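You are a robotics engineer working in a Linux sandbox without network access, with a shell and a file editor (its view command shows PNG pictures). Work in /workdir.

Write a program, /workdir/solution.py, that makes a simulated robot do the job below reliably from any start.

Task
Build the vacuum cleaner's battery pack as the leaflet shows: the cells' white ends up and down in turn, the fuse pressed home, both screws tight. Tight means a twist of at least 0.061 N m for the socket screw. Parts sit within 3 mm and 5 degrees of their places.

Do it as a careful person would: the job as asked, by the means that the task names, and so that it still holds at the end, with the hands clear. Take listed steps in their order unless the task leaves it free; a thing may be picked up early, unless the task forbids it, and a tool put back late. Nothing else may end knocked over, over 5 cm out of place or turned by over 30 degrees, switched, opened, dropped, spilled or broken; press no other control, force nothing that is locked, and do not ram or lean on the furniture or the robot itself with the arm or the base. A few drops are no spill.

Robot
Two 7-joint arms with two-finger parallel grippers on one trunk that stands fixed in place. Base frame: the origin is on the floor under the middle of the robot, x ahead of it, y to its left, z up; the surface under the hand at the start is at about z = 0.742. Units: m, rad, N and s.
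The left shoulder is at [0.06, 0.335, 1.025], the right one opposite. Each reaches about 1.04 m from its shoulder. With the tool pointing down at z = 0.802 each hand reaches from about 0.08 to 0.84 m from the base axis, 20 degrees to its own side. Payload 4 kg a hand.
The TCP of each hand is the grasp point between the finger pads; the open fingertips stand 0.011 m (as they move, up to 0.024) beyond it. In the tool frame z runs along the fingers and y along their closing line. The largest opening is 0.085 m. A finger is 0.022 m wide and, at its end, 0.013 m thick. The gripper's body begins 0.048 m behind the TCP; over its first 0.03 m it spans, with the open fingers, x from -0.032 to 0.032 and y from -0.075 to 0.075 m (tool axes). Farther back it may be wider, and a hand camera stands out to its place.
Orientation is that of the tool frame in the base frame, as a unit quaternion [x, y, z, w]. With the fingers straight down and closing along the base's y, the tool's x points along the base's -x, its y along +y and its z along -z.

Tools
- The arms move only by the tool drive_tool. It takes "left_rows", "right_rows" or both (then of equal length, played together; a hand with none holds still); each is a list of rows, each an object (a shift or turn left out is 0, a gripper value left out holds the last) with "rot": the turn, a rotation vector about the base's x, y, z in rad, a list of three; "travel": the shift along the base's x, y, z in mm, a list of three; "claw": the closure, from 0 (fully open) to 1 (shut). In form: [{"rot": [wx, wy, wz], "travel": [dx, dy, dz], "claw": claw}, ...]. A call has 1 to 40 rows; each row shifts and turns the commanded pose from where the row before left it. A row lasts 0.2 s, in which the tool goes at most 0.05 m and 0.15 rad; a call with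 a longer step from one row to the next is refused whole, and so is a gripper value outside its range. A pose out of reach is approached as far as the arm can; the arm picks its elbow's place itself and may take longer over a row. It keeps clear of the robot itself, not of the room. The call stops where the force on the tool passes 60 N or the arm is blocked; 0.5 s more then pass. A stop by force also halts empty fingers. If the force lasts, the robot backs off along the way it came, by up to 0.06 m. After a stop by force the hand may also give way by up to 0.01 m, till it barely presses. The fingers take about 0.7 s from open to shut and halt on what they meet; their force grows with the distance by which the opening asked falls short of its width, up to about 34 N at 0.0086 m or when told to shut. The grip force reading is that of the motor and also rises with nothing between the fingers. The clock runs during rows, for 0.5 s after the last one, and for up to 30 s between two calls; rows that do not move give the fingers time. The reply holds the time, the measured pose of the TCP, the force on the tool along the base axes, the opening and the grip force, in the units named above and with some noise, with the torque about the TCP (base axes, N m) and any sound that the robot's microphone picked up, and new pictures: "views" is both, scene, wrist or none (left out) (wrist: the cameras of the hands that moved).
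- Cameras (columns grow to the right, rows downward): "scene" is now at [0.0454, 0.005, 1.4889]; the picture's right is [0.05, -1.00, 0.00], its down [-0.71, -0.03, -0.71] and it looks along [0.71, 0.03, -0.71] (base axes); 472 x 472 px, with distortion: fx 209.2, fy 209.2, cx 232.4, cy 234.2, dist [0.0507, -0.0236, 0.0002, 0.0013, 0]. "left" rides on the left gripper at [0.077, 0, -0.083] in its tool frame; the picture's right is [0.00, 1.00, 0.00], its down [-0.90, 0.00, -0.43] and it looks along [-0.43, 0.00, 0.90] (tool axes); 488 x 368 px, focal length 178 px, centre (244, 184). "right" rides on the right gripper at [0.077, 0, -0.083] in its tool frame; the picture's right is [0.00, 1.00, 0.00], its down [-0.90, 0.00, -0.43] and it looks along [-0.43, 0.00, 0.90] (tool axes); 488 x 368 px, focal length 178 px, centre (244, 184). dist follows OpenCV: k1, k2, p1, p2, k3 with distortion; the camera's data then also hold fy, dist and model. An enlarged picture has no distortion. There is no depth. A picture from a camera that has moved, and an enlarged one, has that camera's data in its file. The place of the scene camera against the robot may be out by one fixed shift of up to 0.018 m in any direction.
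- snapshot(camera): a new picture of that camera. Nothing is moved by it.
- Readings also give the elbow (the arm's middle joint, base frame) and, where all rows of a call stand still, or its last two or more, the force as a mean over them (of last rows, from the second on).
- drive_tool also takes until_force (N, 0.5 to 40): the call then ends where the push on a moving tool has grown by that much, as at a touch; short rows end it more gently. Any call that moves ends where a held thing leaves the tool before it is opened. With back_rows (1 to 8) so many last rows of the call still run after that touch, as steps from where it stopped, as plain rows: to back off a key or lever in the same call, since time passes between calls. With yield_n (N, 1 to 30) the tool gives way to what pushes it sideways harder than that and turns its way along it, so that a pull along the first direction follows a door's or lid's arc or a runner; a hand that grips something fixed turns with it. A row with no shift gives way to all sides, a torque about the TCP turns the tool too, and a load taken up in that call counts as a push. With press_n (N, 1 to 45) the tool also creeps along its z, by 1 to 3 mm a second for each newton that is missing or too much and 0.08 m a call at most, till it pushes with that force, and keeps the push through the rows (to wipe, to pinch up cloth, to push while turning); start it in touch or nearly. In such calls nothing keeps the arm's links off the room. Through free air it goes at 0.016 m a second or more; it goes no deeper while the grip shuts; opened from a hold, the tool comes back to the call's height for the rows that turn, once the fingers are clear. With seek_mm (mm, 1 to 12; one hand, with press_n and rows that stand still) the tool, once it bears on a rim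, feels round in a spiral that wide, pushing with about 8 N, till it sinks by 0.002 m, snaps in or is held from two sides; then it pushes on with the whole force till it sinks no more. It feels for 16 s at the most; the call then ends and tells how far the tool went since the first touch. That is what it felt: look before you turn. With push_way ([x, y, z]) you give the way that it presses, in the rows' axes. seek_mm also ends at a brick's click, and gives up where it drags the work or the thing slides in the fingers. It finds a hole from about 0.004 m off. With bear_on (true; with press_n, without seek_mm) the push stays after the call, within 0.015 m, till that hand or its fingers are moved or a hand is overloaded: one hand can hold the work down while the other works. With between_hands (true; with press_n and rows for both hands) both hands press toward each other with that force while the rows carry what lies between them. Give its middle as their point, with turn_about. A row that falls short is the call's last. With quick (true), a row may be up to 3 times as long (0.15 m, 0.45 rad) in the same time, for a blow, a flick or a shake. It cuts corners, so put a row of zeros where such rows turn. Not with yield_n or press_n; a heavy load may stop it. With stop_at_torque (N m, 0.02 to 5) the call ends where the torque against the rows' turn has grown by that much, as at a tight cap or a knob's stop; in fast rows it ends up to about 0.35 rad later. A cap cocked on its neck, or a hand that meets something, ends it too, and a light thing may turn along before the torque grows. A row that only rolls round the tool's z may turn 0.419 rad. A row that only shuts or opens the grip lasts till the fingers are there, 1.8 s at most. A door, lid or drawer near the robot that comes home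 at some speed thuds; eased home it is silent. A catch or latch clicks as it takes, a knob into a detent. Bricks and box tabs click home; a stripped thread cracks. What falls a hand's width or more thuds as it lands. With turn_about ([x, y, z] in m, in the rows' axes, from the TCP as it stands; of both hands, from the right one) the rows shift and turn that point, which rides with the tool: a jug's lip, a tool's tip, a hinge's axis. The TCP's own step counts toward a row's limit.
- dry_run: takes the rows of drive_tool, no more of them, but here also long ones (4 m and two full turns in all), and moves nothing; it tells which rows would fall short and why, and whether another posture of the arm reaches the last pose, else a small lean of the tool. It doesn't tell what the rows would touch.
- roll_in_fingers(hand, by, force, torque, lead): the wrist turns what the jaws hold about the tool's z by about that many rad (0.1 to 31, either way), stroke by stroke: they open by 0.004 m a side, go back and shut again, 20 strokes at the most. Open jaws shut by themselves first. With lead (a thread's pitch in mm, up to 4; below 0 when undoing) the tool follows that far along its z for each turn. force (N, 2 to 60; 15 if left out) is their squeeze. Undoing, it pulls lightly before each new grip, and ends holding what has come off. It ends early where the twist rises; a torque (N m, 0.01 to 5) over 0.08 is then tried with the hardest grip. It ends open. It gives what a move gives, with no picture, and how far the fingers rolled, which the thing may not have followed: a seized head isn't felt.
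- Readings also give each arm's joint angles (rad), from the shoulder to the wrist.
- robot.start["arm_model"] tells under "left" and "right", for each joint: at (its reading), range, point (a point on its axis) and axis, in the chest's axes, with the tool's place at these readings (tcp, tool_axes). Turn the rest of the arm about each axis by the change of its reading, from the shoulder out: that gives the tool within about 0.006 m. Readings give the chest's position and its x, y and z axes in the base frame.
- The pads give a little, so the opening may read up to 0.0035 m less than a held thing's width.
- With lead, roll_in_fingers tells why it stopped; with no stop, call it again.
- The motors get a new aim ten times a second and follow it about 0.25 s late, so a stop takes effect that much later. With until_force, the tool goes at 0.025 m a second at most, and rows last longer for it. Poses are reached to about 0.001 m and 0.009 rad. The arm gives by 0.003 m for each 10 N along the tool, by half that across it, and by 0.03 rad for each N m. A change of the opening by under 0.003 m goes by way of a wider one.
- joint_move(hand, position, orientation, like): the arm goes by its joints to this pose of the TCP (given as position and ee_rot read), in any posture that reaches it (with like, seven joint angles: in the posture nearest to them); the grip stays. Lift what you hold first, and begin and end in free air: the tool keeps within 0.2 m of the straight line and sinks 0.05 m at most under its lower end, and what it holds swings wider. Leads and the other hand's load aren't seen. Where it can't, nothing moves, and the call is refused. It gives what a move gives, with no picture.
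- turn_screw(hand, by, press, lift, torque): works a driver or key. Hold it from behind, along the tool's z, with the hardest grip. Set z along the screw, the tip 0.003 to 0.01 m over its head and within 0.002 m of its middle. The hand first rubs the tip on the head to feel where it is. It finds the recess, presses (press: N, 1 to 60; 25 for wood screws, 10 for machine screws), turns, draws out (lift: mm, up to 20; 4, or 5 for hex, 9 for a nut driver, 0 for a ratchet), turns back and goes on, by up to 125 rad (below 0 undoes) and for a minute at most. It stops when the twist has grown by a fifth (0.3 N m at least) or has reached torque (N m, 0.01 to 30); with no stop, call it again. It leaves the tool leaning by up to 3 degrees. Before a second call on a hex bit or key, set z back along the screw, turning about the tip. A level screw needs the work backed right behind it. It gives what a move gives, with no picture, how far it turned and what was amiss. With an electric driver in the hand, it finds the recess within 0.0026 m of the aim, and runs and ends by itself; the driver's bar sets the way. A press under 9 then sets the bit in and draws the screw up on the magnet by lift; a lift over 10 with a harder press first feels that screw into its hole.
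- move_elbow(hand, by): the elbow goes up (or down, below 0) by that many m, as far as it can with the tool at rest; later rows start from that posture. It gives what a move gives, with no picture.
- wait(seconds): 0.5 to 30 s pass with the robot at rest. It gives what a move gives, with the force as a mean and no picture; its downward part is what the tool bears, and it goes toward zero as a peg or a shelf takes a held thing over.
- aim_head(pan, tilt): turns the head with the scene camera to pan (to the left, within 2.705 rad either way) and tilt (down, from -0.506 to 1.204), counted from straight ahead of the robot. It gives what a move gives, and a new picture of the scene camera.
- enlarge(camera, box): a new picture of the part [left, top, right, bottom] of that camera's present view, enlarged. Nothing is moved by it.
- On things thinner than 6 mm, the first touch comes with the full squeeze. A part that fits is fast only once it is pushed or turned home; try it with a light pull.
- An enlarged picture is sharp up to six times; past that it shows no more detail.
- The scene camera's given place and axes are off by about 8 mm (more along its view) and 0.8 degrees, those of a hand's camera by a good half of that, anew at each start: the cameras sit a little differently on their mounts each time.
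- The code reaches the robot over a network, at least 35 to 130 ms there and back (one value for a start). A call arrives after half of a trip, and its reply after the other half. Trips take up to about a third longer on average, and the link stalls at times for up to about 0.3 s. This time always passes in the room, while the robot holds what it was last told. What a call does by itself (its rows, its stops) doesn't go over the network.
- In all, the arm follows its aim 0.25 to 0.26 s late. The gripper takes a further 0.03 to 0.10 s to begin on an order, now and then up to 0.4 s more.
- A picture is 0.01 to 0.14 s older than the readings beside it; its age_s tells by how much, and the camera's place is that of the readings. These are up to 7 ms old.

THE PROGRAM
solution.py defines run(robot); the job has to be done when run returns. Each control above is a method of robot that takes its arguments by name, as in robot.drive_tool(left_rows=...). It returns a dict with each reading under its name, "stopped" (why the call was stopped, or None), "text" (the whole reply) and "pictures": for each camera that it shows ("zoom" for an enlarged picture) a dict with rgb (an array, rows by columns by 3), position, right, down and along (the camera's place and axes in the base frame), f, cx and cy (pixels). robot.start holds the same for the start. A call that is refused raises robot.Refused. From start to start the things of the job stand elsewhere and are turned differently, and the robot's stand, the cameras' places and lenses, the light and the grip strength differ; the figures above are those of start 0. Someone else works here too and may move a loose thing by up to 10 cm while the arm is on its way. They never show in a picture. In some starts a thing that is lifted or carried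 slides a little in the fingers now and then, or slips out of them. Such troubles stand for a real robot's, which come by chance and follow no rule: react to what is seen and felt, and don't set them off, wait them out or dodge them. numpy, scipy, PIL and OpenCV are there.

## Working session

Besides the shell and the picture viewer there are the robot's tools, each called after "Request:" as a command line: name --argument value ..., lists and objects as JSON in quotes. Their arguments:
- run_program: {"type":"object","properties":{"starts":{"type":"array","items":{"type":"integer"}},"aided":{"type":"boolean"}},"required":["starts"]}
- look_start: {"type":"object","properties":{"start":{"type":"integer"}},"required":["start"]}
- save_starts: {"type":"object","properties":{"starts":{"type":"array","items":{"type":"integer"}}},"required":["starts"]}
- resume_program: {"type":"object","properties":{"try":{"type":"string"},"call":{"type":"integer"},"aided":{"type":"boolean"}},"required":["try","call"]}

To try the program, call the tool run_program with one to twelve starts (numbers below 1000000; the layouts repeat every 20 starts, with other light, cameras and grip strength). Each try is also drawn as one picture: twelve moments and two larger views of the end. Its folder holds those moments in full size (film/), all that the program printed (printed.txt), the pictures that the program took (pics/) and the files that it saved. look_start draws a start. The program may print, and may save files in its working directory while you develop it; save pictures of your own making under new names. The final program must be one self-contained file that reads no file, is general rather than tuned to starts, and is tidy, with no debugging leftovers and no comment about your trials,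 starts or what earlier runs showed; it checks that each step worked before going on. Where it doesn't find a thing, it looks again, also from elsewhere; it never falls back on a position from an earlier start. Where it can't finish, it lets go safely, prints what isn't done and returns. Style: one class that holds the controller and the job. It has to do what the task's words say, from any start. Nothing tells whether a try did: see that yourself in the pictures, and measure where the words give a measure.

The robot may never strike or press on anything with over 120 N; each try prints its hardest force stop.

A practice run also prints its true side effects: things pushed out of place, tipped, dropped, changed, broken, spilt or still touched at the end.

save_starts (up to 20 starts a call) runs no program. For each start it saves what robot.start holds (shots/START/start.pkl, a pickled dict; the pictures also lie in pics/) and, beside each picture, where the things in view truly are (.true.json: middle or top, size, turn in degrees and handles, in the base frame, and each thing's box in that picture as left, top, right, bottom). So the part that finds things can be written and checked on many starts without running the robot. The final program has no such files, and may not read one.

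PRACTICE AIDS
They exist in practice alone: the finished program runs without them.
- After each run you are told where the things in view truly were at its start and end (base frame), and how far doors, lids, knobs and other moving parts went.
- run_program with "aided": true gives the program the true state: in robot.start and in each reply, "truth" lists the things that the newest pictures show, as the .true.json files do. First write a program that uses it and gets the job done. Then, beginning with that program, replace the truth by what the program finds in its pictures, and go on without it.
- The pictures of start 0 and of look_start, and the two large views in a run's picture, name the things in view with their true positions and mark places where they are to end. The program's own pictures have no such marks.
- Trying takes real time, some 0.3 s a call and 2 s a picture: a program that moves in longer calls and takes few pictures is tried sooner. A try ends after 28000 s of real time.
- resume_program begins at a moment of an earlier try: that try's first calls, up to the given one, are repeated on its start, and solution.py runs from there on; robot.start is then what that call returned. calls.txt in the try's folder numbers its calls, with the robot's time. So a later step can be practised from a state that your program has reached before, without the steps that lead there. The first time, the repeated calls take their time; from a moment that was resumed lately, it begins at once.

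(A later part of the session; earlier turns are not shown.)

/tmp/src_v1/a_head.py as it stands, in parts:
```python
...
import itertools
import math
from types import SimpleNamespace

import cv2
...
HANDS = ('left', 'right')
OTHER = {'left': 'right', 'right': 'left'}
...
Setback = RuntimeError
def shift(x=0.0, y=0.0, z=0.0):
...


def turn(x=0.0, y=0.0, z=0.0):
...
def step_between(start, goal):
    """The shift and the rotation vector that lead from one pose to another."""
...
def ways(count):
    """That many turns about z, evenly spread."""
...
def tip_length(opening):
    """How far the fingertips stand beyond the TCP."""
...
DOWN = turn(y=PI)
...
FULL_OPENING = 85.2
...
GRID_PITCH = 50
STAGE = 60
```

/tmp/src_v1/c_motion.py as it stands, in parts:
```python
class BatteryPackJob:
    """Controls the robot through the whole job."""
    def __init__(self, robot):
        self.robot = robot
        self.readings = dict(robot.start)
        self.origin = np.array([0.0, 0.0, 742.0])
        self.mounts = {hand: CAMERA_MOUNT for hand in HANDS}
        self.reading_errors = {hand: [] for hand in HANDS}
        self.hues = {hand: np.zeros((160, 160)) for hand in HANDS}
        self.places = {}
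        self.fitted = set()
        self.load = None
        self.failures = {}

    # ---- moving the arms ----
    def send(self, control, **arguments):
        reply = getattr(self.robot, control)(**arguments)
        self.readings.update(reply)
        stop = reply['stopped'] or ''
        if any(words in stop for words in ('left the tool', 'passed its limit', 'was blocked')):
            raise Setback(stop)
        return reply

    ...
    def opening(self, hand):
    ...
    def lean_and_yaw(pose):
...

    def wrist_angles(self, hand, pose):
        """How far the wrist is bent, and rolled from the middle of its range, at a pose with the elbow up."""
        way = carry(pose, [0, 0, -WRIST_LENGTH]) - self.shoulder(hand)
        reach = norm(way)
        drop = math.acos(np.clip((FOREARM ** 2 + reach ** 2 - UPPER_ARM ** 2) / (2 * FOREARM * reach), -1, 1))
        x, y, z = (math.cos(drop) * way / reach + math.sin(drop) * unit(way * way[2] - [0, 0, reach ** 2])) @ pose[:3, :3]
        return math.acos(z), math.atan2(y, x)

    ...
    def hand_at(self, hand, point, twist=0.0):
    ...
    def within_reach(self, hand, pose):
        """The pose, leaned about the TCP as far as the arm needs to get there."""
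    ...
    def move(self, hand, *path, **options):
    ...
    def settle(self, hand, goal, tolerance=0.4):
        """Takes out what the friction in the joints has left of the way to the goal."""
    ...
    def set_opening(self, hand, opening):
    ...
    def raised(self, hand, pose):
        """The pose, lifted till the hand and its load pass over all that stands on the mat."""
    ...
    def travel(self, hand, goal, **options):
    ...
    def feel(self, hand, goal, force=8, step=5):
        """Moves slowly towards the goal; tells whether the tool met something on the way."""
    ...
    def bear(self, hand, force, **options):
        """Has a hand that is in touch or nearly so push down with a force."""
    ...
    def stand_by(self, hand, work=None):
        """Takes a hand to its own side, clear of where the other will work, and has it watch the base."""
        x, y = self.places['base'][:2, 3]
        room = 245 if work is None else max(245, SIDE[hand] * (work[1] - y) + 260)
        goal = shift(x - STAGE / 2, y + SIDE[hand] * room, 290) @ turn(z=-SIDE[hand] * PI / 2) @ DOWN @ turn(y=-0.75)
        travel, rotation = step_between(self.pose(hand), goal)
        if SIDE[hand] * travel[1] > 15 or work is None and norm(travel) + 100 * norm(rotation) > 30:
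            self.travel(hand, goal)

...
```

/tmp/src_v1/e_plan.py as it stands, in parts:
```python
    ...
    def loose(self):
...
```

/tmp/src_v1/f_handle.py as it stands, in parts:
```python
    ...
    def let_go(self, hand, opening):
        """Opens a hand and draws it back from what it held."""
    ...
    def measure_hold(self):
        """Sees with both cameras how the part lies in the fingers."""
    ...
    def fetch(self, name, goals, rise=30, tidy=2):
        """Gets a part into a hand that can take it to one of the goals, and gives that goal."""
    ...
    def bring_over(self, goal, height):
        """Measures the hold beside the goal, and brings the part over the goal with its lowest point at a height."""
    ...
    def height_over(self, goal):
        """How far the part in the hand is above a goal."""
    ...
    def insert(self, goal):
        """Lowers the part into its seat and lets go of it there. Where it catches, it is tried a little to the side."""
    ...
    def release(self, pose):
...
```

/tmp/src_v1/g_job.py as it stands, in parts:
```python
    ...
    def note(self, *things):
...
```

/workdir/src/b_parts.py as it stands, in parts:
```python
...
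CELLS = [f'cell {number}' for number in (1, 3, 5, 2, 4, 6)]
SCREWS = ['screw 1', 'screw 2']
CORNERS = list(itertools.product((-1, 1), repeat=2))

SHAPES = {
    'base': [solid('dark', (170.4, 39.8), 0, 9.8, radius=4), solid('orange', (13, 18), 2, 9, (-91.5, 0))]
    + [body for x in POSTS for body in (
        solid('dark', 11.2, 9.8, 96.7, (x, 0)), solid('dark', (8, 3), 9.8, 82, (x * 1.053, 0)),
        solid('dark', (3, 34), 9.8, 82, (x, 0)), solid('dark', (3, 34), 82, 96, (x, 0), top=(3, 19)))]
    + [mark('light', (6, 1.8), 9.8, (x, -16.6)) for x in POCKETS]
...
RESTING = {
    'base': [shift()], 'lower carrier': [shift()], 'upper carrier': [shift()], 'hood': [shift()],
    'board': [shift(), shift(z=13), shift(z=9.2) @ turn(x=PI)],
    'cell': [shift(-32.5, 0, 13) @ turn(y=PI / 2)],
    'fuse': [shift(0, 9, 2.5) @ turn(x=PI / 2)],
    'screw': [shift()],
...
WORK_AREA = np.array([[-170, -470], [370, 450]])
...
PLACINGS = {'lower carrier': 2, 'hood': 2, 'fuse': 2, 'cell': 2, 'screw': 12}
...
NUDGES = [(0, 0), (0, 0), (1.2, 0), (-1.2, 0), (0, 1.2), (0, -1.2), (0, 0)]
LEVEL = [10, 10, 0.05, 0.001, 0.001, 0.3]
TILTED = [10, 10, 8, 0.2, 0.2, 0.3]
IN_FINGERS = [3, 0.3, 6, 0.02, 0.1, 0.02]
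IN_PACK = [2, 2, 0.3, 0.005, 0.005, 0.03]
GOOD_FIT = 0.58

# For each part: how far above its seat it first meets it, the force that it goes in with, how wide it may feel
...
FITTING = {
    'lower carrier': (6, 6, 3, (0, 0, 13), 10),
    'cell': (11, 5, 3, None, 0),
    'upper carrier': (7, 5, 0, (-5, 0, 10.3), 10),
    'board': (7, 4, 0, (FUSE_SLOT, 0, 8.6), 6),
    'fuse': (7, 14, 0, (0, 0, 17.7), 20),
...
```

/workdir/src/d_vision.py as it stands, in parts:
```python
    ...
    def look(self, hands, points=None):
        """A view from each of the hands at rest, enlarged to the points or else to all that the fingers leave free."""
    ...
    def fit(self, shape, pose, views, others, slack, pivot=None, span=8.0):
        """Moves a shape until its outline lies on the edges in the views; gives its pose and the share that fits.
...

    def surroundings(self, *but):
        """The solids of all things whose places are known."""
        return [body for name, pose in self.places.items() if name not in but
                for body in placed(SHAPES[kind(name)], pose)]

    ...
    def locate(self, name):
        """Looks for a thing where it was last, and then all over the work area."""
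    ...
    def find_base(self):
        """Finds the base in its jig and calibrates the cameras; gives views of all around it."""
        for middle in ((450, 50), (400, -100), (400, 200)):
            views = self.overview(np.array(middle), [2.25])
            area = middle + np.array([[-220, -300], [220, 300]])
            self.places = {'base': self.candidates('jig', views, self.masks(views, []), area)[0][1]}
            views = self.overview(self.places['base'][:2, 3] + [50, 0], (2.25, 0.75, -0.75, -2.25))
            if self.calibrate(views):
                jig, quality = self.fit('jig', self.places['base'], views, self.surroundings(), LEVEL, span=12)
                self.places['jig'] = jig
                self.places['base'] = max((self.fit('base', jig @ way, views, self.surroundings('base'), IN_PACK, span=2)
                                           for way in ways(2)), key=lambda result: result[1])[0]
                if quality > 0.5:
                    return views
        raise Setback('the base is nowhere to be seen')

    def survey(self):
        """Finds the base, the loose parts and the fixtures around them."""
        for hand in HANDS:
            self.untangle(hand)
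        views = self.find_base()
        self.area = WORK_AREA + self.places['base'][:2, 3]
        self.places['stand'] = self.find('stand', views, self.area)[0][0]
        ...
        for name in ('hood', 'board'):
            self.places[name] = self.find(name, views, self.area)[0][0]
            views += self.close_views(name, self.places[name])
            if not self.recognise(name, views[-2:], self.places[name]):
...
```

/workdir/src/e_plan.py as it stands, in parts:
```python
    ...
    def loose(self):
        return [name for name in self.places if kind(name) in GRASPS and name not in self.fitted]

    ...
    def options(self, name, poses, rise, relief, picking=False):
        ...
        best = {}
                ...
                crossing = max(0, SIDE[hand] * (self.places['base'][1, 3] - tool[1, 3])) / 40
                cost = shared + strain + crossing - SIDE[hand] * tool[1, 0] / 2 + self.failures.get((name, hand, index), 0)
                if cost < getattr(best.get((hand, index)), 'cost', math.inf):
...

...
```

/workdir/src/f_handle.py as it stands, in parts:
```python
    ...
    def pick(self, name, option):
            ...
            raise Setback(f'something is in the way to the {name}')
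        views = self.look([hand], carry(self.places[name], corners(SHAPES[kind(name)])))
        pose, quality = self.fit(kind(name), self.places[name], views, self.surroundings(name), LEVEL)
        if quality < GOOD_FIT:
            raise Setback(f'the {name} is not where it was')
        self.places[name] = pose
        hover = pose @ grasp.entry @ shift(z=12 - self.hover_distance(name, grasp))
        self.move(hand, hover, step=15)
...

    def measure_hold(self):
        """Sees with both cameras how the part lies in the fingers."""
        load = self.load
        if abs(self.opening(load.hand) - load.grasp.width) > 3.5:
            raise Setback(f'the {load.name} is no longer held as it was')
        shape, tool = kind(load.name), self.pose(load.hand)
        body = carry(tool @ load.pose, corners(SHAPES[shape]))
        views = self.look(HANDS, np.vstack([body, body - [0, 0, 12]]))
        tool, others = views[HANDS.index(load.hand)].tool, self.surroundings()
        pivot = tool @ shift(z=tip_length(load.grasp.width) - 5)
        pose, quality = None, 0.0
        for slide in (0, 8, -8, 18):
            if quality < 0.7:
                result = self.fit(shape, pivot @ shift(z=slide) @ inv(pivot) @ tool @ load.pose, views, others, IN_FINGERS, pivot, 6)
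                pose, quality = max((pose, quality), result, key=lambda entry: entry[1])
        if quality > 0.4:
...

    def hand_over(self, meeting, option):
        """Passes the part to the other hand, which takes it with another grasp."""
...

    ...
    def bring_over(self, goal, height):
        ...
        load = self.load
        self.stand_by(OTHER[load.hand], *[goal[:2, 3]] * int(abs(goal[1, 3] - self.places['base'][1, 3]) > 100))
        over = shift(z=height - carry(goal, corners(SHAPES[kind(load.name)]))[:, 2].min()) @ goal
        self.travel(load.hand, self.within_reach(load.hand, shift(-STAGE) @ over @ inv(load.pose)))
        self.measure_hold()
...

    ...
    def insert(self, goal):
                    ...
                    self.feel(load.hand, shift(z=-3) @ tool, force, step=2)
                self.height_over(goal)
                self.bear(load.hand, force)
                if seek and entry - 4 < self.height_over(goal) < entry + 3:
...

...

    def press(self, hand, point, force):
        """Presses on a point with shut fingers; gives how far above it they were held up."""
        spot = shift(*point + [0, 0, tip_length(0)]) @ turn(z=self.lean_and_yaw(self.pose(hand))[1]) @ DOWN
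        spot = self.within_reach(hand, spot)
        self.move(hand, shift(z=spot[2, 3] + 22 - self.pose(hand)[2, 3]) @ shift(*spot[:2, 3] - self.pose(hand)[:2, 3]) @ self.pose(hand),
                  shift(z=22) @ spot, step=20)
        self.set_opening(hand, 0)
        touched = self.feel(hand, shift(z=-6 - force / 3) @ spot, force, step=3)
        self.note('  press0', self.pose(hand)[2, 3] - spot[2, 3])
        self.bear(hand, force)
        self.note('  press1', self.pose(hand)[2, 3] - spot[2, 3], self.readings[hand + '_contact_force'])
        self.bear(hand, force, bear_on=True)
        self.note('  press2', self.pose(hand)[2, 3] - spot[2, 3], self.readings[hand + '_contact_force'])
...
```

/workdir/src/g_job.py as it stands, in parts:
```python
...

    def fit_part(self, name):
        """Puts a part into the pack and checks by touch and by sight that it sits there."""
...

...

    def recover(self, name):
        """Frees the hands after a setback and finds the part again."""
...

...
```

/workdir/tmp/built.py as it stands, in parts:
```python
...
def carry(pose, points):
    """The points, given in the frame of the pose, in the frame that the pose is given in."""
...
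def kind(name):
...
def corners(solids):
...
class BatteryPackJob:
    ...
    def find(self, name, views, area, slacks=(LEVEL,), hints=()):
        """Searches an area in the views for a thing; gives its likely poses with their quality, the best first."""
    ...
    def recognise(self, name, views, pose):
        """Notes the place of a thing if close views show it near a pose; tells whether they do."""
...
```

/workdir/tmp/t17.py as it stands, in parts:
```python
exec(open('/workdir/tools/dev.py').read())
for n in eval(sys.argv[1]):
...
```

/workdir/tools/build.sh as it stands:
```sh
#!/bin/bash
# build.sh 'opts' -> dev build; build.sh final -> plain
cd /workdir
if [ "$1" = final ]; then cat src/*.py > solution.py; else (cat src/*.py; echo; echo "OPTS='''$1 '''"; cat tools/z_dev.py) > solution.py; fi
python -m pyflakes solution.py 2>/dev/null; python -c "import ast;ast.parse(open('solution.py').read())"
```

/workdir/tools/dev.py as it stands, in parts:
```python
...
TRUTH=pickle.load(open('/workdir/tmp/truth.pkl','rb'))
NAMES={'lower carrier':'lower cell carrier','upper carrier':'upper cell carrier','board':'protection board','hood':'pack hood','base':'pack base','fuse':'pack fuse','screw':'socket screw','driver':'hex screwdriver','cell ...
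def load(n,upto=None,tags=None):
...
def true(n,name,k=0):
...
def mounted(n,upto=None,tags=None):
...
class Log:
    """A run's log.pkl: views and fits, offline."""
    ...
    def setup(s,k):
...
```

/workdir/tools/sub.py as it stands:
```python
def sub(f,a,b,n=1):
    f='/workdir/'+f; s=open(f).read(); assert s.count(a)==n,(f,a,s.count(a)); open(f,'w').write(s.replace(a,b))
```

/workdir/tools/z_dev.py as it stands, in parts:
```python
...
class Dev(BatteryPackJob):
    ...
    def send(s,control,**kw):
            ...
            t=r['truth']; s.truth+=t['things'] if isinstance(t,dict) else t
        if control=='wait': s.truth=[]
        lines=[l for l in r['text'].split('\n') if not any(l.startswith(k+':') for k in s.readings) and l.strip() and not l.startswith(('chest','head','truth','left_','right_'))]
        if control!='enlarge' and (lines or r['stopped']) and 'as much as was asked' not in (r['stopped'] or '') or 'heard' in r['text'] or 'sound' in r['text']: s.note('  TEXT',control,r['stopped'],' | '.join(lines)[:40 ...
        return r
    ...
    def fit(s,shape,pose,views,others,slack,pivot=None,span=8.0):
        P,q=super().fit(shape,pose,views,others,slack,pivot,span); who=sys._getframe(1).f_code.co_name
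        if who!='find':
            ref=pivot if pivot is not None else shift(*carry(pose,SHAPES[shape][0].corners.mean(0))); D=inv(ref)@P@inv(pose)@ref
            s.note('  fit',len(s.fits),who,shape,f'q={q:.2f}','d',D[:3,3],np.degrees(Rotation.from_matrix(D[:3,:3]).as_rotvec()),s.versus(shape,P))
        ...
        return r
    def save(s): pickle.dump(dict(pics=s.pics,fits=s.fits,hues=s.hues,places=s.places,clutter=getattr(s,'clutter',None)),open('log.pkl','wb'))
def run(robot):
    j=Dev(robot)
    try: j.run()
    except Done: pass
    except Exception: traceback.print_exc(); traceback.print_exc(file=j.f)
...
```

```bash
cd /workdir && cat > tmp/v1.py <<'EOF'
exec(open('/workdir/tools/dev.py').read())
for n in eval(sys.argv[1]):
    j,V,L=mounted(n,tags=['survey','protection board','pack hood']); vs=V['survey']; t=time.time()
    j.places['jig']=j.places['base']; j.area=WORK_AREA+j.places['base'][:2,3]
    j.places['stand']=j.find('stand',vs,j.area)[0][0]; j.places['driver']=j.places['stand']@RESTING['driver'][0]
    out=[]
    for name,tag in (('hood','pack hood'),('board','protection board')):
        j.places[name]=j.find(name,vs,j.area)[0][0]; vs=vs+V[tag]; out.append(f'{name} {j.recognise(name,V[tag],j.places[name])}')
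    for name in ['upper carrier','lower carrier',*CELLS,'fuse',*SCREWS]:
        r=j.find(name,vs,j.area); P,q=r[0]; j.places[name]=P; sh=kind(name); l=corners(SHAPES[sh]); c=carry(P,(l.min(0)+l.max(0))/2)
        e=min(norm(c-true(n,sh,k)[0]) for k in range(len(TRUTH[n]['things'][NAMES[sh]])))
        out.append(f'{name[0]}{q:.2f}'+(f'(ERR {e:.0f})' if e>3 else ''))
    print(n,*out,f't{time.time()-t:.0f}',flush=True)
EOF
(ulimit -v 2000000; timeout 560 python tmp/v1.py "range(0,10)" > tmp/o1.txt 2>&1 &  timeout 560 python tmp/v1.py "range(10,20)" > tmp/o2.txt 2>&1; wait); cat tmp/o1.txt tmp/o2.txt
```

```text
0 hood True board True u0.82 l0.71 c0.75 c0.75 c0.75 c0.78 c0.74 c0.68 f0.82 s0.78 s0.84 t77
1 hood True board True u0.76 l0.58 c0.90 c0.89 c0.87 c0.86 c0.85 c0.79 f0.87 s0.83 s0.81 t77
2 hood True board True u0.77 l0.59 c0.87 c0.85 c0.83 c0.82 c0.78 c0.74 f0.81 s0.80 s0.62 t71
3 hood True board True u0.75 l0.68 c0.78 c0.77 c0.77 c0.76 c0.67 c0.67 f0.72 s0.78 s0.74 t76
4 hood True board True u0.82 l0.76 c0.84 c0.84 c0.86 c0.82 c0.81 c0.79 f0.85 s0.79 s0.72 t62
5 hood True board True u0.83 l0.79 c0.79 c0.85 c0.77 c0.77 c0.73 c0.70 f0.91 s0.80 s0.79 t76
6 hood True board True u0.86 l0.78 c0.79 c0.80 c0.75 c0.71 c0.80 c0.70 f0.86 s0.83 s0.77 t75
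10 hood True board True u0.77 l0.58 c0.82 c0.81 c0.82 c0.83 c0.79 c0.72 f0.92 s0.75 s0.78 t77
11 hood True board True u0.77 l0.79 c0.82 c0.79 c0.82 c0.79 c0.76 c0.71 f0.82 s0.83 s0.80 t79
12 hood True board True u0.80 l0.72 c0.83 c0.83 c0.81 c0.81 c0.74 c0.72 f0.94 s0.84 s0.87 t70
13 hood True board True u0.83 l0.79 c0.80 c0.81 c0.81 c0.79 c0.73 c0.72 f0.79 s0.81 s0.74 t77
14 hood False board True u0.85 l0.72 c0.78 c0.77 c0.80 c0.74 c0.74 c0.70 f0.93 s0.83 s0.81 t60
15 hood True board True u0.83 l0.79 c0.77 c0.74 c0.71 c0.77 c0.67 c0.64 f0.89 s0.82 s0.79 t77
16 hood True board True u0.87 l0.67 c0.85 c0.81 c0.80 c0.79 c0.85 c0.76 f0.84 s0.82 s0.83 t76
```

```bash
cd /workdir && rm -rf /tmp/src_v2 && cp -r src /tmp/src_v2 && cat > /tmp/e2.py <<'EOF'
import sys; sys.path.insert(0,'/workdir/tools')
from sub import sub
B='src/b_parts.py'
sub(B,"CORNERS = list(","""PARTS = ['lower carrier', *CELLS, 'upper carrier', 'board', 'fuse', 'hood', *SCREWS]
STEPS = [('survey', 'work area'), *[('install', name) for name in PARTS], *[('tighten', name) for name in SCREWS],
         ('stow', 'driver')]
CORNERS = list(""")
sub(B,"GOOD_FIT = 0.58\n","CLEAR_FIT, GOOD_FIT, FAIR_FIT = 0.85, 0.55, 0.38\nSLIDES = [(0, 0), (0, 6), (0, -6), (5, 0), (-5, 0), (0, 13), (0, 19)]\n")
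C='src/c_motion.py'
sub(C,"""        self.places = {}
        self.fitted = set()
        self.load = None
        self.failures = {}
""","""        self.area = self.clutter = None
        self.places = {}
        self.first_places = {}
        self.load = None
        self.tried = None
        self.failures = Counter()
        self.done = set()
""")
sub('src/a_head.py',"import math\n","import math\nfrom collections import Counter\n")
sub(C,"""        reply = getattr(self.robot, control)(**arguments)
        self.readings.update(reply)
        stop = reply['stopped'] or ''
""","""        \"\"\"Calls a control of the robot, and raises a setback where the load is lost or an arm is held up.\"\"\"
        reply = getattr(self.robot, control)(**arguments)
        self.readings.update(reply)
        stop, load = reply['stopped'] or '', self.load
        if 'left the tool' in stop:
            self.readings.update(self.robot.wait(seconds=2))
        if load and abs(self.opening(load.hand) - load.grasp.width) > 3.5:
            self.load = None
            self.places[load.name] = shift(*self.pose(load.hand)[:2, 3]) @ RESTING[kind(load.name)][0]
            raise Setback(f'the {load.name} has slipped out of the {load.hand} hand')
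""")
sub(C,"shift(x - STAGE / 2,","shift(x + STAGE / 2,")
D='src/d_vision.py'
sub(D,"""    def surroundings(self, *but):""","""    def best_fit(self, shape, poses, *arguments):
        \"\"\"The best of the fits that begin at these poses.\"\"\"
        best = None, -1
        for pose in poses:
            if best[1] < CLEAR_FIT:
                best = max(best, self.fit(shape, pose, *arguments), key=lambda result: result[1])
        return best

    def surroundings(self, *but):""")
sub(D,"""                self.places['base'] = max((self.fit('base', jig @ way, views, self.surroundings('base'), IN_PACK, span=2)
                                           for way in ways(2)), key=lambda result: result[1])[0]
                if quality > 0.5:
""","""                self.places['base'], _ = self.best_fit(
                    'base', [jig @ way for way in ways(2)], views, self.surroundings('base'), LEVEL, None, 2)
                if quality > GOOD_FIT:
""")
sub(D,"    def survey(self):","    def survey(self, _):")
sub(D,"""            self.places[name] = self.find(name, views, self.area)[0][0]
        self.places.update(""","""            self.places[name], quality = self.find(name, views, self.area)[0]
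            if quality < GOOD_FIT - 0.05:
                self.locate(name)
        self.places.update(""")
E='src/e_plan.py'
sub(E,"and name not in self.fitted]","and ('install', name) not in self.done]")
sub(E,"self.failures.get((name, hand, index), 0)","4 * self.failures[name, hand, index]")
F='src/f_handle.py'
sub(F,"""        views = self.look([hand], carry(self.places[name], corners(SHAPES[kind(name)])))
        pose, quality = self.fit(kind(name), self.places[name], views, self.surroundings(name), LEVEL)
        if quality < GOOD_FIT:
            raise Setback(f'the {name} is not where it was')
        self.places[name] = pose
""","""        shape, expected = kind(name), self.places[name]
        views = self.look([hand], carry(expected, corners(SHAPES[shape])))
        starts = [expected @ turn(z=yaw) for yaw in ((0, 0.26, -0.26) if name == 'driver' else (0,))]
        pose, quality = self.best_fit(shape, starts, views, self.surroundings(name), LEVEL)
        if quality < (FAIR_FIT + 0.05 if shape in ('cell', 'driver') else GOOD_FIT):
            raise Setback(f'the {name} is not where it was')
        self.places[name] = pose
        self.first_places.setdefault(name, pose)
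""")
s=open('/workdir/'+F).read()
a=s.index("    def measure_hold"); b=s.index("    def hand_over")
s=s[:a]+'''    def measure_hold(self):
        """Sees with both cameras how the part lies in the fingers."""
        load, shape = self.load, kind(self.load.name)
        body = carry(self.pose(load.hand) @ load.pose, corners(SHAPES[shape]))
        views = self.look(HANDS, np.vstack([body, body - [0, 0, 12]]))
        tool = views[HANDS.index(load.hand)].tool
        pivot = tool @ shift(z=tip_length(load.grasp.width) - 5)
        starts = [tool @ shift(x, 0, z) @ load.pose for x, z in SLIDES]
        slack = [3, 0.3, 6, 0.02, 0.03 if shape == 'screw' else 0.1, 0.02]
        pose, quality = self.best_fit(shape, starts, views, self.surroundings(), slack, pivot, 6)
        if quality < (GOOD_FIT if shape in ('upper carrier', 'board') else FAIR_FIT):
            raise Setback(f'the {load.name} does not lie in the fingers as it should')
        load.pose = inv(tool) @ pose

'''+s[b:]
a=s.index("    def press")
s=s[:a]+'''    def press(self, hand, point, force):
        """Presses on a point with shut fingers; gives how far above it they were held up."""
        pose = self.pose(hand)
        spot = self.within_reach(hand, self.upright(pose, point + [0, 0, tip_length(0)]))
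        self.move(hand, shift(*spot[:3, 3] - pose[:3, 3] + [0, 0, 22]) @ pose, shift(z=22) @ spot, step=20)
        self.set_opening(hand, 0)
        self.feel(hand, shift(z=-6 - force / 3) @ spot, force, step=3)
        self.bear(hand, force)
        height = self.pose(hand)[2, 3] - spot[2, 3]
        self.move(hand, shift(z=25) @ spot, step=20)
        return height
'''
open('/workdir/'+F,'w').write(s)
sub(B,"IN_FINGERS = [3, 0.3, 6, 0.02, 0.1, 0.02]\n","")
sub(F,"""        self.stand_by(OTHER[load.hand], *[goal[:2, 3]] * int(abs(goal[1, 3] - self.places['base'][1, 3]) > 100))
""","""        at_pack = abs(goal[1, 3] - self.places['base'][1, 3]) < 100
        self.stand_by(OTHER[load.hand], None if at_pack else goal[:2, 3])
""")
sub(F,"shift(-STAGE) @ over","shift(STAGE) @ over")
sub(F,"                self.height_over(goal)\n","")
sub(C,"""    def wrist_angles(self""","""    def upright(self, pose, point):
        \"\"\"A pose at a point with the fingers straight down, turned like another pose.\"\"\"
        return shift(*point) @ turn(z=self.lean_and_yaw(pose)[1]) @ DOWN

    def wrist_angles(self""")
G='src/g_job.py'
s=open('/workdir/'+G).read()
a=s.index("    def fit_part")
s=s[:a]+'''    def install(self, name):
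        """Puts a part into the pack and checks by touch or by sight that it sits there."""
        shape, seat = kind(name), self.seat(name)
        entry, _, _, point, force = FITTING[shape]
        goal = self.fetch(name, [seat @ way for way in ways(PLACINGS.get(shape, 1))], max(entry + 5, 30))
        hand = self.load.hand
        self.insert(goal)
        self.places[name] = shift(z=-3 * (shape == 'screw')) @ seat
        if point and all(abs(self.press(hand, carry(seat, point), share * force)) > 2 for share in (1, 1.5)):
            raise Setback(f'the {name} does not sit at its height')
        self.done.add(('install', name))
        missing = self.check_pack(hand)
        if missing and not point:
            self.done -= {('install', part) for part in missing}
            raise Setback(f'the {missing[0]} is not to be seen in its place')

    def check_pack(self, hand):
        """Looks at the newest kind of parts in the pack and notes their exact places; gives those that are missing."""
        names = [name for name in PARTS if ('install', name) in self.done]
        names = [name for name in names if kind(name) == kind(names[-1])]
        body = np.vstack([carry(self.places[name], corners(SHAPES[kind(name)])) for name in names])
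        pose = self.pose(hand)
        spot = self.upright(pose, [body[:, 0].mean() - STAGE, body[:, 1].mean(), max(body[:, 2].max(), 70) + 85])
        self.move(hand, self.within_reach(hand, shift(z=max(0, spot[2, 3] - pose[2, 3])) @ pose),
                  self.within_reach(hand, spot), opening=60)
        views, missing = self.look(HANDS, body), []
        for name in names:
            pose, quality = self.fit(kind(name), self.places[name], views, self.surroundings(name), IN_PACK, span=3)
            if quality > FAIR_FIT:
                self.places[name] = pose
            else:
                missing.append(name)
        return missing

    def tighten(self, name):
        """Turns a screw in with the screwdriver till its head is down and the twist has risen."""
        nudges = list(NUDGES)
        for _ in range(12):
            over_head = shift(*self.places[name][:2, 3] + nudges[0], SCREW_SEAT + 14)
            goal = self.fetch('driver', [over_head @ way for way in ways(8)], 3)
            self.bring_over(goal, SCREW_SEAT + 26)
            hand = self.load.hand
            tool = self.upright(self.pose(hand), goal[:3, 3]) @ shift(*-self.load.pose[:3, 3])
            self.move(hand, tool, step=8)
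            self.settle(hand, tool)
            reply = self.send('turn_screw', hand=hand, by=125, press=10, lift=5, torque=TWIST)
            depth = -self.height_over(goal)
            self.move(hand, shift(z=depth + 15) @ self.pose(hand), step=10)
            if 'twist has grown' in (reply['stopped'] or '') and depth > 10:
                return
            if reply.get('turned', 0) < 1:
                nudges.pop(0)
                if not nudges:
                    break
        raise Setback(f'the {name} does not get tight')

    def stow(self, name):
        """Puts the screwdriver back into its stand, turned as it was."""
        home = self.places['stand'] @ RESTING[name][0]
        home[:3, :3] = self.first_places.get(name, home)[:3, :3]
        if self.load or norm(step_between(self.places[name], home)[0]) > 6:
            self.insert(self.fetch(name, [home], 45))

    def free_hands(self):
        """Draws the hands back from where they are, and puts down what they hold."""
        load = self.load
        for hand in HANDS:
            if not load or load.hand != hand:
                self.let_go(hand, min(FULL_OPENING, self.opening(hand) + 8 * (self.readings[hand + '_finger_force'] > 8)))
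        if load:
            self.move(load.hand, self.within_reach(load.hand, self.raised(load.hand, self.pose(load.hand))), step=20)
            (self.stow if load.name == 'driver' else self.set_aside)(load.name)

    def recover(self):
        """After a setback: frees the hands, looks at the pack, and finds the part again that was being handled."""
        self.free_hands()
        if self.tried:
            self.failures[self.tried] += 1
            if ('install', PARTS[0]) in self.done:
                self.stand_by('left')
                self.travel('right', self.within_reach('right', self.hand_at('right', self.places['base'][:3, 3] + [0, 0, 220])))
                self.check_pack('right')
            if self.tried[0] in self.loose():
                self.locate(self.tried[0])

    def withdraw(self):
        """Leaves both hands empty and clear of the work. What cannot be put down properly is lowered till it rests."""
        try:
            if self.load:
                self.free_hands()
        finally:
            if self.load:
                pose = self.pose(self.load.hand)
                self.feel(self.load.hand, shift(z=-pose[2, 3]) @ pose, force=5)
                self.release(self.pose(self.load.hand) @ self.load.pose)
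            for hand in HANDS if self.area is not None else ():
                self.stand_by(hand)

    def run(self):
        """Takes the steps in their order. A step that fails is begun anew, a few times over."""
        setbacks, troubled = Counter(), False
        while left := [step for step in STEPS if step not in self.done]:
            action, name = step = left[0]
            if setbacks[step] >= TRIES:
                break
            try:
                if troubled:
                    self.recover()
                getattr(self, action)(name)
                self.done.add(step)
                troubled = False
            except Exception as trouble:
                print(f'{action} {name}: {trouble}')
                setbacks[step] += 1
                troubled = True
        try:
            self.withdraw()
        except (Setback, self.robot.Refused) as trouble:
            print(f'withdraw: {trouble}')
        print('Not done: ' + ', '.join(map(' '.join, left)) if left else 'The battery pack is built.')


def run(robot):
    BatteryPackJob(robot).run()
'''
open('/workdir/'+G,'w').write(s)
sub('src/a_head.py',"STAGE = 60\n","STAGE = 60\nSCREW_SEAT = 99\nTWIST = 0.12\nTRIES = 6\n")
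Z='tools/z_dev.py'
s=open('/workdir/'+Z).read()
a=s.index("    def recover"); b=s.index("    def save")
s=s[:a]+'''    def recover(s):
        s.note('RECOVER',s.tried); return super().recover()
    def step(s,action,name):
        if name in s.opts.get('skip',[]) or action in s.opts.get('skip',[]): return
        s.note('STEP',action,name)
        try: getattr(BatteryPackJob,action)(s,name)
        except Exception as e:
            s.note('SETBACK',e)
            if not isinstance(e,Setback): traceback.print_exc(file=s.f)
            raise
        finally: s.save()
        if (action,name)==s.opts.get('last'): raise Done
    def survey(s,name): s.step('survey',name)
    def install(s,name): s.step('install',name)
    def tighten(s,name): s.step('tighten',name)
    def stow(s,name): s.step('stow',name)
    def press(s,hand,point,force):
        h=super().press(hand,point,force); s.note('  press',h); return h
'''+s[b:]
s=s.replace("who=sys._getframe(1).f_code.co_name\n","who=sys._getframe(1).f_code.co_name\n        if who=='best_fit': who=sys._getframe(2).f_code.co_name\n")
s=s.replace("        if control=='wait': s.truth=[]\n","        if control=='wait': s.truth=[]\n        if control=='turn_screw': s.note('  TURN',r.get('turned'),r['stopped'],r[kw['hand']+'_torque'],r[kw['hand']+'_contact_force'],r[kw['hand']+'_joint angles'][6])\n")
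s=s.replace("    try: j.run()\n","    try:\n        j.run()\n        if 'after' in j.opts: exec(open(j.opts['after']).read(),globals(),dict(j=j))\n")
open('/workdir/'+Z,'w').write(s)
EOF
python /tmp/e2.py && cat > exp/twist.py <<'EOF'
import os
if not os.path.exists('/workdir/tmp/lock') and ('stow','driver') in j.done:
    open('/workdir/tmp/lock','w').close(); j.note('TWIST EXPERIMENT')
    for by,torque in ((-2,0.061),(3,0.2),(3,0.35),(3,0.6)):
        goal=j.fetch('driver',[shift(*j.places['screw 2'][:2,3],111)@w for w in ways(8)],3); j.bring_over(goal,125); h=j.load.hand
        tool=j.upright(j.pose(h),goal[:3,3])@shift(*-j.load.pose[:3,3]); j.move(h,tool,step=8); j.settle(h,tool)
        j.note('EXP',by,torque); r=j.send('turn_screw',hand=h,by=by,press=10,lift=5,torque=torque); d=-j.height_over(goal); j.move(h,shift(z=d+15)@j.pose(h),step=10)
    j.stow('driver'); j.withdraw()
EOF
rm -f tmp/lock; tools/build.sh "after='/workdir/exp/twist.py'"; cat tools/mock.py; grep -n "fitted\|IN_FINGERS" src/*.py | grep -v "fitted = \|fitted\b.*pose\|placed(SHAPES\[shape\], fitted" | head
```

```text
"""Kinematic stand-in for the robot: catches Python errors before a real try."""
import sys,pickle,numpy as np,os,copy
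from scipy.spatial.transform import Rotation as Rot
class Mock:
    class Refused(Exception): pass
    def __init__(s,n):
        s.start=pickle.load(open(f'/workdir/shots/{n}/start.pkl','rb')); s.start['truth']=__import__('json').load(open(f'/workdir/shots/{n}/pics/000_scene.true.json'))['things']; s.s={k:v for k,v in s.start.items() if k not in('pictures','arm_model')}
    def drive_tool(s,**kw):
        for h in('left','right'):
            rows=kw.get(h+'_rows')
            if rows is None: continue
            assert 1<=len(rows)<=40
            for r in rows:
                assert np.linalg.norm(r.get('travel',[0]*3))<=50.01 and np.linalg.norm(r.get('rot',[0]*3))<=.42
                s.s[h+'_position']=list(np.array(s.s[h+'_position'])+np.array(r.get('travel',[0]*3))/1000)
                s.s[h+'_ee_rot']=list((Rot.from_rotvec(r.get('rot',[0]*3))*Rot.from_quat(s.s[h+'_ee_rot'])).as_quat())
                s.s[h+'_joint angles']=list(s.s[h+'_joint angles'][:6])+[s.s[h+'_joint angles'][6]-(1 if h=='left' else -1)*r.get('rot',[0]*3)[2]]
                if 'claw' in r: s.s[h+'_width']=.0852*(1-r['claw'])
        return dict(s.s,pictures={})
    def __getattr__(s,name):
        if name in('snapshot','enlarge'): return lambda **k: dict(stopped=None,text='',pictures={'zoom':s.start['pictures'][k['camera']]})
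        return lambda **k: dict(s.s,pictures={})
if __name__=='__main__':
    os.chdir('/workdir/tmp'); g={}; exec(compile(open('/workdir/solution.py').read(),'solution.py','exec'),g); g['run'](Mock(int(sys.argv[1]))); print('mock ok')
src/d_vision.py:168:        groups = [paints == paint for paint in set(paints)] + list((outward @ fitted[:3, :3]).T ** 4)
src/d_vision.py:169:        return fitted, (overall + min((agreed @ group + 4 * overall) / (showing @ group + 4) for group in groups)) / 2
```

```bash
cd /workdir && cat > /tmp/e3.py <<'EOF'
G='/workdir/src/g_job.py'
s=open(G).read()
a=s.index("    def withdraw")
s=s[:a]+'''    def withdraw(self):
        """Takes both hands clear of the work. A load that could not be put down properly is lowered till it rests."""
        if self.load:
            hand = self.load.hand
            self.feel(hand, shift(z=-self.pose(hand)[2, 3]) @ self.pose(hand), force=5)
            self.release(self.pose(hand) @ self.load.pose)
        for hand in HANDS:
            self.stand_by(hand)

    @staticmethod
    def attempt(action, *arguments):
        """Tells whether an action went through, and prints the trouble where it did not."""
        try:
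            action(*arguments)
        except Exception as trouble:
            print(f'Setback in {" ".join([action.__name__, *arguments])}: {trouble}')
            return False
        return True

    def run(self):
        """Takes the steps in their order. A step that fails is begun anew, a few times over."""
        setbacks, going_well = Counter(), True
        while (to_do := [step for step in STEPS if step not in self.done]) and setbacks[to_do[0]] < TRIES:
            action, name = step = to_do[0]
            going_well = (going_well or self.attempt(self.recover)) and self.attempt(getattr(self, action), name)
            if going_well:
                self.done.add(step)
            else:
                setbacks[step] += 1
        self.attempt(self.free_hands)
        self.attempt(self.withdraw)
        print('Not done: ' + ', '.join(map(' '.join, to_do)) if to_do else 'The battery pack is built.')


def run(robot):
    BatteryPackJob(robot).run()
'''
open(G,'w').write(s)
Z='/workdir/tools/z_dev.py'
s=open(Z).read()
s=s.replace("""        s.note('RECOVER',s.tried); return super().recover()
""","""        s.note('RECOVER',s.tried)
        try: return super().recover()
        except Exception as e:
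            s.note('SETBACK(recover)',e)
            if not isinstance(e,Setback): traceback.print_exc(file=s.f)
            raise
""")
open(Z,'w').write(s)
EOF
python /tmp/e3.py; tools/build.sh "after='/workdir/exp/twist.py'"
cat > tmp/v2.py <<'EOF'
exec(open('/workdir/tools/dev.py').read())
g=Log('019_start8'); j=g.j
for k,f in enumerate(g.fits):
    if f['shape']=='base':
        f,V,O=g.setup(k); j.places['base']=f['pose']; O=j.surroundings('base')
        P,q=j.fit('base',f['pose'],V,O,LEVEL,None,2); print(q,(P-f['result'])[:3,3],np.degrees(step_between(P,f['result'])[1]))
    if f['shape']=='upper carrier' and f['who']=='measure_hold':
        f,V,O=g.setup(k); print('flip',[round(j.fit(f['shape'],f['pose']@w,V,O,f['slack'],f['pivot'],6)[1],2) for w in ways(2)])
    if f['shape']=='driver' and f['who']=='pick':
        f,V,O=g.setup(k); print('drv',[round(j.fit(f['shape'],f['pose']@turn(z=a),V,O,LEVEL)[1],2) for a in (0,.26,-.26)])
for r in ('019_start0','019_start14'):
  g=Log(r); j=g.j
  for k,f in enumerate(g.fits):
    if f['shape']=='upper carrier' and f['who']=='measure_hold':
        f,V,O=g.setup(k); print('flip',[round(j.fit(f['shape'],f['pose']@w,V,O,f['slack'],f['pivot'],6)[1],2) for w in ways(2)])
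    if f['shape']=='driver' and f['who']=='pick':
        f,V,O=g.setup(k); print('drv',[round(j.fit(f['shape'],f['pose']@turn(z=a),V,O,LEVEL)[1],2) for a in (0,.26,-.26)])
EOF
timeout 200 python tmp/v2.py
```

```text
0.3843449178350579 [-0.07  0.13 -0.19] [-0.08 -0.08 -0.01]
0.8277328170095353 [-0.09  0.18 -0.22] [-0.14 -0.08 -0.01]
flip [np.float64(0.66), np.float64(0.49)]
flip [np.float64(0.87), np.float64(0.38)]
drv [np.float64(0.67), np.float64(0.6), np.float64(0.72)]
flip [np.float64(0.84), np.float64(0.35)]
drv [np.float64(0.53), np.float64(0.54), np.float64(0.67)]
flip [np.float64(0.94), np.float64(0.45)]
drv [np.float64(0.75), np.float64(0.76), np.float64(0.69)]
```

Request:
run_program --starts '[6,9,11,3]' --aided true

```text
start 6: the program ran to its end; ended at 2124 s after 966 calls; force stops 0; side effects: none; picture: runs/021_start6/film.png
truly, at the start (base frame, m): lower cell carrier middle [0.346, 0.356, 0.748], turned -99.0 degrees; pack cell middle [0.442, -0.035, 0.755], turned -96.0 degrees; pack cell middle [0.439, -0.067, 0.755], turned -96.0 degrees; pack cell middle [0.435, -0.1, 0.755], turned -96.0 degrees; pack cell middle [0.432, -0.133, 0.755], turned -96.0 degrees; pack cell middle [0.428, -0.166, 0.755], turned -96.0 degrees; pack cell middle [0.425, -0.199, 0.755], turned -96.0 degrees; upper cell carrier middle [0.512, 0.249, 0.75], turned -100.0 degrees; protection board middle [0.386, 0.382, 0.746], turned 81.0 degrees; pack hood middle [0.625, 0.387, 0.787], turned 87.0 degrees; pack fuse middle [0.648, 0.263, 0.744], turned 6.0 degrees; socket screw middle [0.374, 0.238, 0.752], turned -106.0 degrees; socket screw middle [0.348, 0.006, 0.752], turned -60.0 degrees; hex screwdriver middle [0.546, -0.119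, 0.823], turned -67.0 degrees; board rest middle [0.5, 0.395, 0.748], turned -90.0 degrees; new cell tray middle [0.433, -0.117, 0.747], turned -96.0 degrees
truly, at the end (base frame, m): lower cell carrier middle [0.433, 0.197, 0.757], turned 55.0 degrees; pack cell middle [0.462, 0.239, 0.788], turned -36.0 degrees; pack cell middle [0.438, 0.204, 0.786], turned -35.0 degrees; upper cell carrier middle [0.43, 0.195, 0.819], turned -125.0 degrees; protection board middle [0.43, 0.194, 0.826], turned -125.0 degrees; pack hood middle [0.431, 0.196, 0.801], turned 55.0 degrees; pack fuse middle [0.438, 0.206, 0.833], turned -124.0 degrees; socket screw middle [0.386, 0.133, 0.841], turned 165.0 degrees; socket screw middle [0.473, 0.256, 0.844], turned -103.0 degrees; hex screwdriver middle [0.545, -0.122, 0.822], turned -69.0 degrees; board rest middle [0.5, 0.395, 0.748], turned -90.0 degrees; screwdriver stand middle [0.547, -0.12, 0.765], turned -68.0 degrees; new cell tray middle [0.433, -0.117, 0.747], turned -96.0 degrees; screw block middle [0.555, 0.005, 0.748], turned -90.0 degrees; pack base middle [0.435, 0.201, 0.796], turned -125.0 degrees; fuse block middle [0.565, 0.195, 0.747], turned -90.0 degrees
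Setback in tighten screw 2: the screw 2 does not get tight
The battery pack is built.
calls 966 pictures 149 sim 2124.0 real 4289

start 9: the program ran to its end; ended at 1965 s after 1103 calls; force stops 0; side effects: none; picture: runs/021_start9/film.png
truly, at the start (base frame, m): lower cell carrier middle [0.495, 0.419, 0.748], turned 112.0 degrees; pack cell middle [0.555, -0.095, 0.755], turned -105.0 degrees; pack cell middle [0.547, -0.127, 0.755], turned -105.0 degrees; pack cell middle [0.538, -0.158, 0.755], turned -105.0 degrees; pack cell middle [0.53, -0.19, 0.755], turned -105.0 degrees; pack cell middle [0.521, -0.222, 0.755], turned -105.0 degrees; pack cell middle [0.513, -0.254, 0.755], turned -105.0 degrees; upper cell carrier middle [0.612, 0.193, 0.75], turned 94.0 degrees; protection board middle [0.699, 0.355, 0.747], turned -33.0 degrees; pack hood middle [0.468, 0.136, 0.787], turned -81.0 degrees; pack fuse middle [0.742, 0.032, 0.744], turned -54.0 degrees; hex screwdriver middle [0.662, -0.129, 0.823], turned -85.0 degrees; new cell tray middle [0.534, -0.174, 0.747], turned -105.0 degrees; board rest middle [0.6, 0.345, 0.748], turned -90.0 degrees; pack base middle [0.545, 0.112, 0.79], turned -90.0 degrees; screwdriver stand middle [0.663, -0.13, 0.765], turned -85.0 degrees
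truly, at the end (base frame, m): lower cell carrier middle [0.545, 0.106, 0.752], turned 90.0 degrees; pack cell middle [0.546, 0.158, 0.781], turned 0.0 degrees; pack cell middle [0.546, 0.116, 0.781], turned 0.0 degrees; pack cell middle [0.546, 0.074, 0.781], turned 0.0 degrees; pack cell middle [0.546, 0.137, 0.781], turned -180.0 degrees; pack cell middle [0.546, 0.095, 0.781], turned -180.0 degrees; pack cell middle [0.546, 0.053, 0.781], turned 180.0 degrees; upper cell carrier middle [0.546, 0.106, 0.815], turned -90.0 degrees; protection board middle [0.546, 0.105, 0.821], turned -90.0 degrees; pack hood middle [0.545, 0.106, 0.797], turned -89.0 degrees; socket screw middle [0.545, 0.181, 0.838], turned -12.0 degrees; board rest middle [0.6, 0.345, 0.748], turned -90.0 degrees; screwdriver stand middle [0.663, -0.13, 0.765], turned -85.0 degrees; new cell tray middle [0.534, -0.174, 0.747], turned -105.0 degrees; screw block middle [0.655, -0.045, 0.748], turned -90.0 degrees; fuse block middle [0.665, 0.145, 0.747], turned -90.0 degrees
Setback in tighten screw 1: the driver has slipped out of the left hand
Setback in recover: the driver is nowhere to be seen
Setback in recover: the driver is nowhere to be seen
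Setback in recover: the driver is nowhere to be seen
Setback in recover: the driver is nowhere to be seen
Setback in recover: the driver is nowhere to be seen
Not done: tighten screw 1, tighten screw 2, stow driver
calls 1103 pictures 254 sim 1965.1 real 3148

start 11: the program ran to its end; ended at 2698 s after 947 calls; force stops 0; side effects: none; picture: runs/021_start11/film.png
truly, at the start (base frame, m): lower cell carrier middle [0.312, 0.375, 0.748], turned 78.0 degrees; pack cell middle [0.316, -0.1, 0.755], turned -78.0 degrees; pack cell middle [0.322, -0.132, 0.755], turned -78.0 degrees; pack cell middle [0.329, -0.164, 0.755], turned -78.0 degrees; pack cell middle [0.336, -0.197, 0.755], turned -78.0 degrees; pack cell middle [0.342, -0.229, 0.755], turned -78.0 degrees; pack cell middle [0.349, -0.261, 0.755], turned -78.0 degrees; upper cell carrier middle [0.31, 0.19, 0.75], turned 84.0 degrees; protection board middle [0.325, 0.399, 0.76], turned 58.0 degrees; pack hood middle [0.551, 0.411, 0.787], turned -117.0 degrees; pack fuse middle [0.466, 0.152, 0.744], turned 33.0 degrees; socket screw middle [0.42, -0.159, 0.752], turned -69.0 degrees; hex screwdriver middle [0.514, -0.141, 0.823], turned -109.0 degrees; board rest middle [0.45, 0.345, 0.748], turned -90.0 degrees; screwdriver stand middle [0.514, -0.143, 0.765], turned -109.0 degrees; new cell tray middle [0.332, -0.18, 0.747], turned -78.0 degrees
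truly, at the end (base frame, m): lower cell carrier middle [0.395, 0.091, 0.756], turned 90.0 degrees; pack cell middle [0.396, 0.145, 0.782], turned 0.0 degrees; pack cell middle [0.395, 0.103, 0.784], turned 0.0 degrees; pack cell middle [0.395, 0.061, 0.786], turned 0.0 degrees; pack cell middle [0.396, 0.124, 0.783], turned 180.0 degrees; pack cell middle [0.395, 0.082, 0.785], turned 178.0 degrees; upper cell carrier middle [0.395, 0.094, 0.819], turned -91.0 degrees; protection board middle [0.395, 0.095, 0.825], turned -91.0 degrees; pack hood middle [0.395, 0.092, 0.8], turned -90.0 degrees; pack fuse middle [0.395, 0.11, 0.831], turned -91.0 degrees; socket screw middle [0.395, 0.17, 0.836], turned -129.0 degrees; hex screwdriver middle [0.515, -0.145, 0.823], turned -155.0 degrees; board rest middle [0.45, 0.345, 0.748], turned -90.0 degrees; screwdriver stand middle [0.515, -0.143, 0.765], turned -114.0 degrees; new cell tray middle [0.332, -0.18, 0.747], turned -78.0 degrees; screw block middle [0.505, -0.045, 0.748], turned -90.0 degrees
Setback in install fuse: the fuse is not where it was
Setback in tighten screw 1: the screw 1 does not get tight
The battery pack is built.
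calls 947 pictures 149 sim 2697.7 real 5600

start 3: the program ran to its end; ended at 3368 s after 1492 calls; force stops 0; side effects: pk base tipped; picture: runs/021_start3/film.png
truly, at the start (base frame, m): lower cell carrier middle [0.394, 0.405, 0.748], turned -131.0 degrees; pack cell middle [0.432, -0.083, 0.755], turned -101.0 degrees; pack cell middle [0.426, -0.116, 0.755], turned -101.0 degrees; pack cell middle [0.42, -0.148, 0.755], turned -101.0 degrees; pack cell middle [0.414, -0.181, 0.755], turned -101.0 degrees; pack cell middle [0.408, -0.213, 0.755], turned -101.0 degrees; pack cell middle [0.402, -0.246, 0.755], turned -101.0 degrees; upper cell carrier middle [0.374, 0.108, 0.75], turned 83.0 degrees; protection board middle [0.382, 0.286, 0.747], turned 10.0 degrees; pack hood middle [0.559, 0.437, 0.787], turned 95.0 degrees; pack fuse middle [0.66, 0.137, 0.744], turned -127.0 degrees; socket screw middle [0.606, 0.008, 0.752], turned -33.0 degrees; socket screw middle [0.546, 0.092, 0.752], turned -80.0 degrees; board rest middle [0.5, 0.345, 0.748], turned -90.0 degrees; fuse block middle [0.565, 0.145, 0.747], turned -90.0 degrees; pack base middle [0.445, 0.112, 0.79], turned -90.0 degrees
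truly, at the end (base frame, m): lower cell carrier middle [0.411, 0.109, 0.766], turned -134.0 degrees; upper cell carrier middle [0.367, 0.153, 0.761], turned -134.0 degrees; protection board middle [0.362, 0.158, 0.76], turned -134.0 degrees; pack hood middle [0.38, 0.138, 0.767], turned 47.0 degrees; pack fuse middle [0.368, 0.173, 0.761], turned -134.0 degrees; socket screw middle [0.403, 0.22, 0.771], turned -134.0 degrees; socket screw middle [0.297, 0.113, 0.762], turned -133.0 degrees; hex screwdriver middle [0.607, -0.121, 0.822], turned -63.0 degrees; board rest middle [0.5, 0.345, 0.748], turned -90.0 degrees; new cell tray middle [0.417, -0.165, 0.747], turned -101.0 degrees; screwdriver stand middle [0.609, -0.121, 0.765], turned -90.0 degrees; screw block middle [0.555, -0.045, 0.748], turned -90.0 degrees; pack base middle [0.389, 0.139, 0.767], turned -133.0 degrees; fuse block middle [0.565, 0.145, 0.747], turned -90.0 degrees; rubber contact sheet middle [0.6, -0.44, 0.755], turned -90.0 degrees; leaflet middle [0.828, 0.021, 0.875], turned -100.0 degrees
Setback in tighten screw 1: the screw 1 does not get tight
Setback in tighten screw 2: the screw 2 does not get tight
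Setback in tighten screw 2: the screw 2 does not get tight
Setback in tighten screw 2: the screw 2 does not get tight
Setback in tighten screw 2: the screw 2 does not get tight
Setback in tighten screw 2: the screw 2 does not get tight
Setback in tighten screw 2: the screw 2 does not get tight
Not done: tighten screw 2, stow driver
calls 1492 pictures 246 sim 3368.2 real 5834
```

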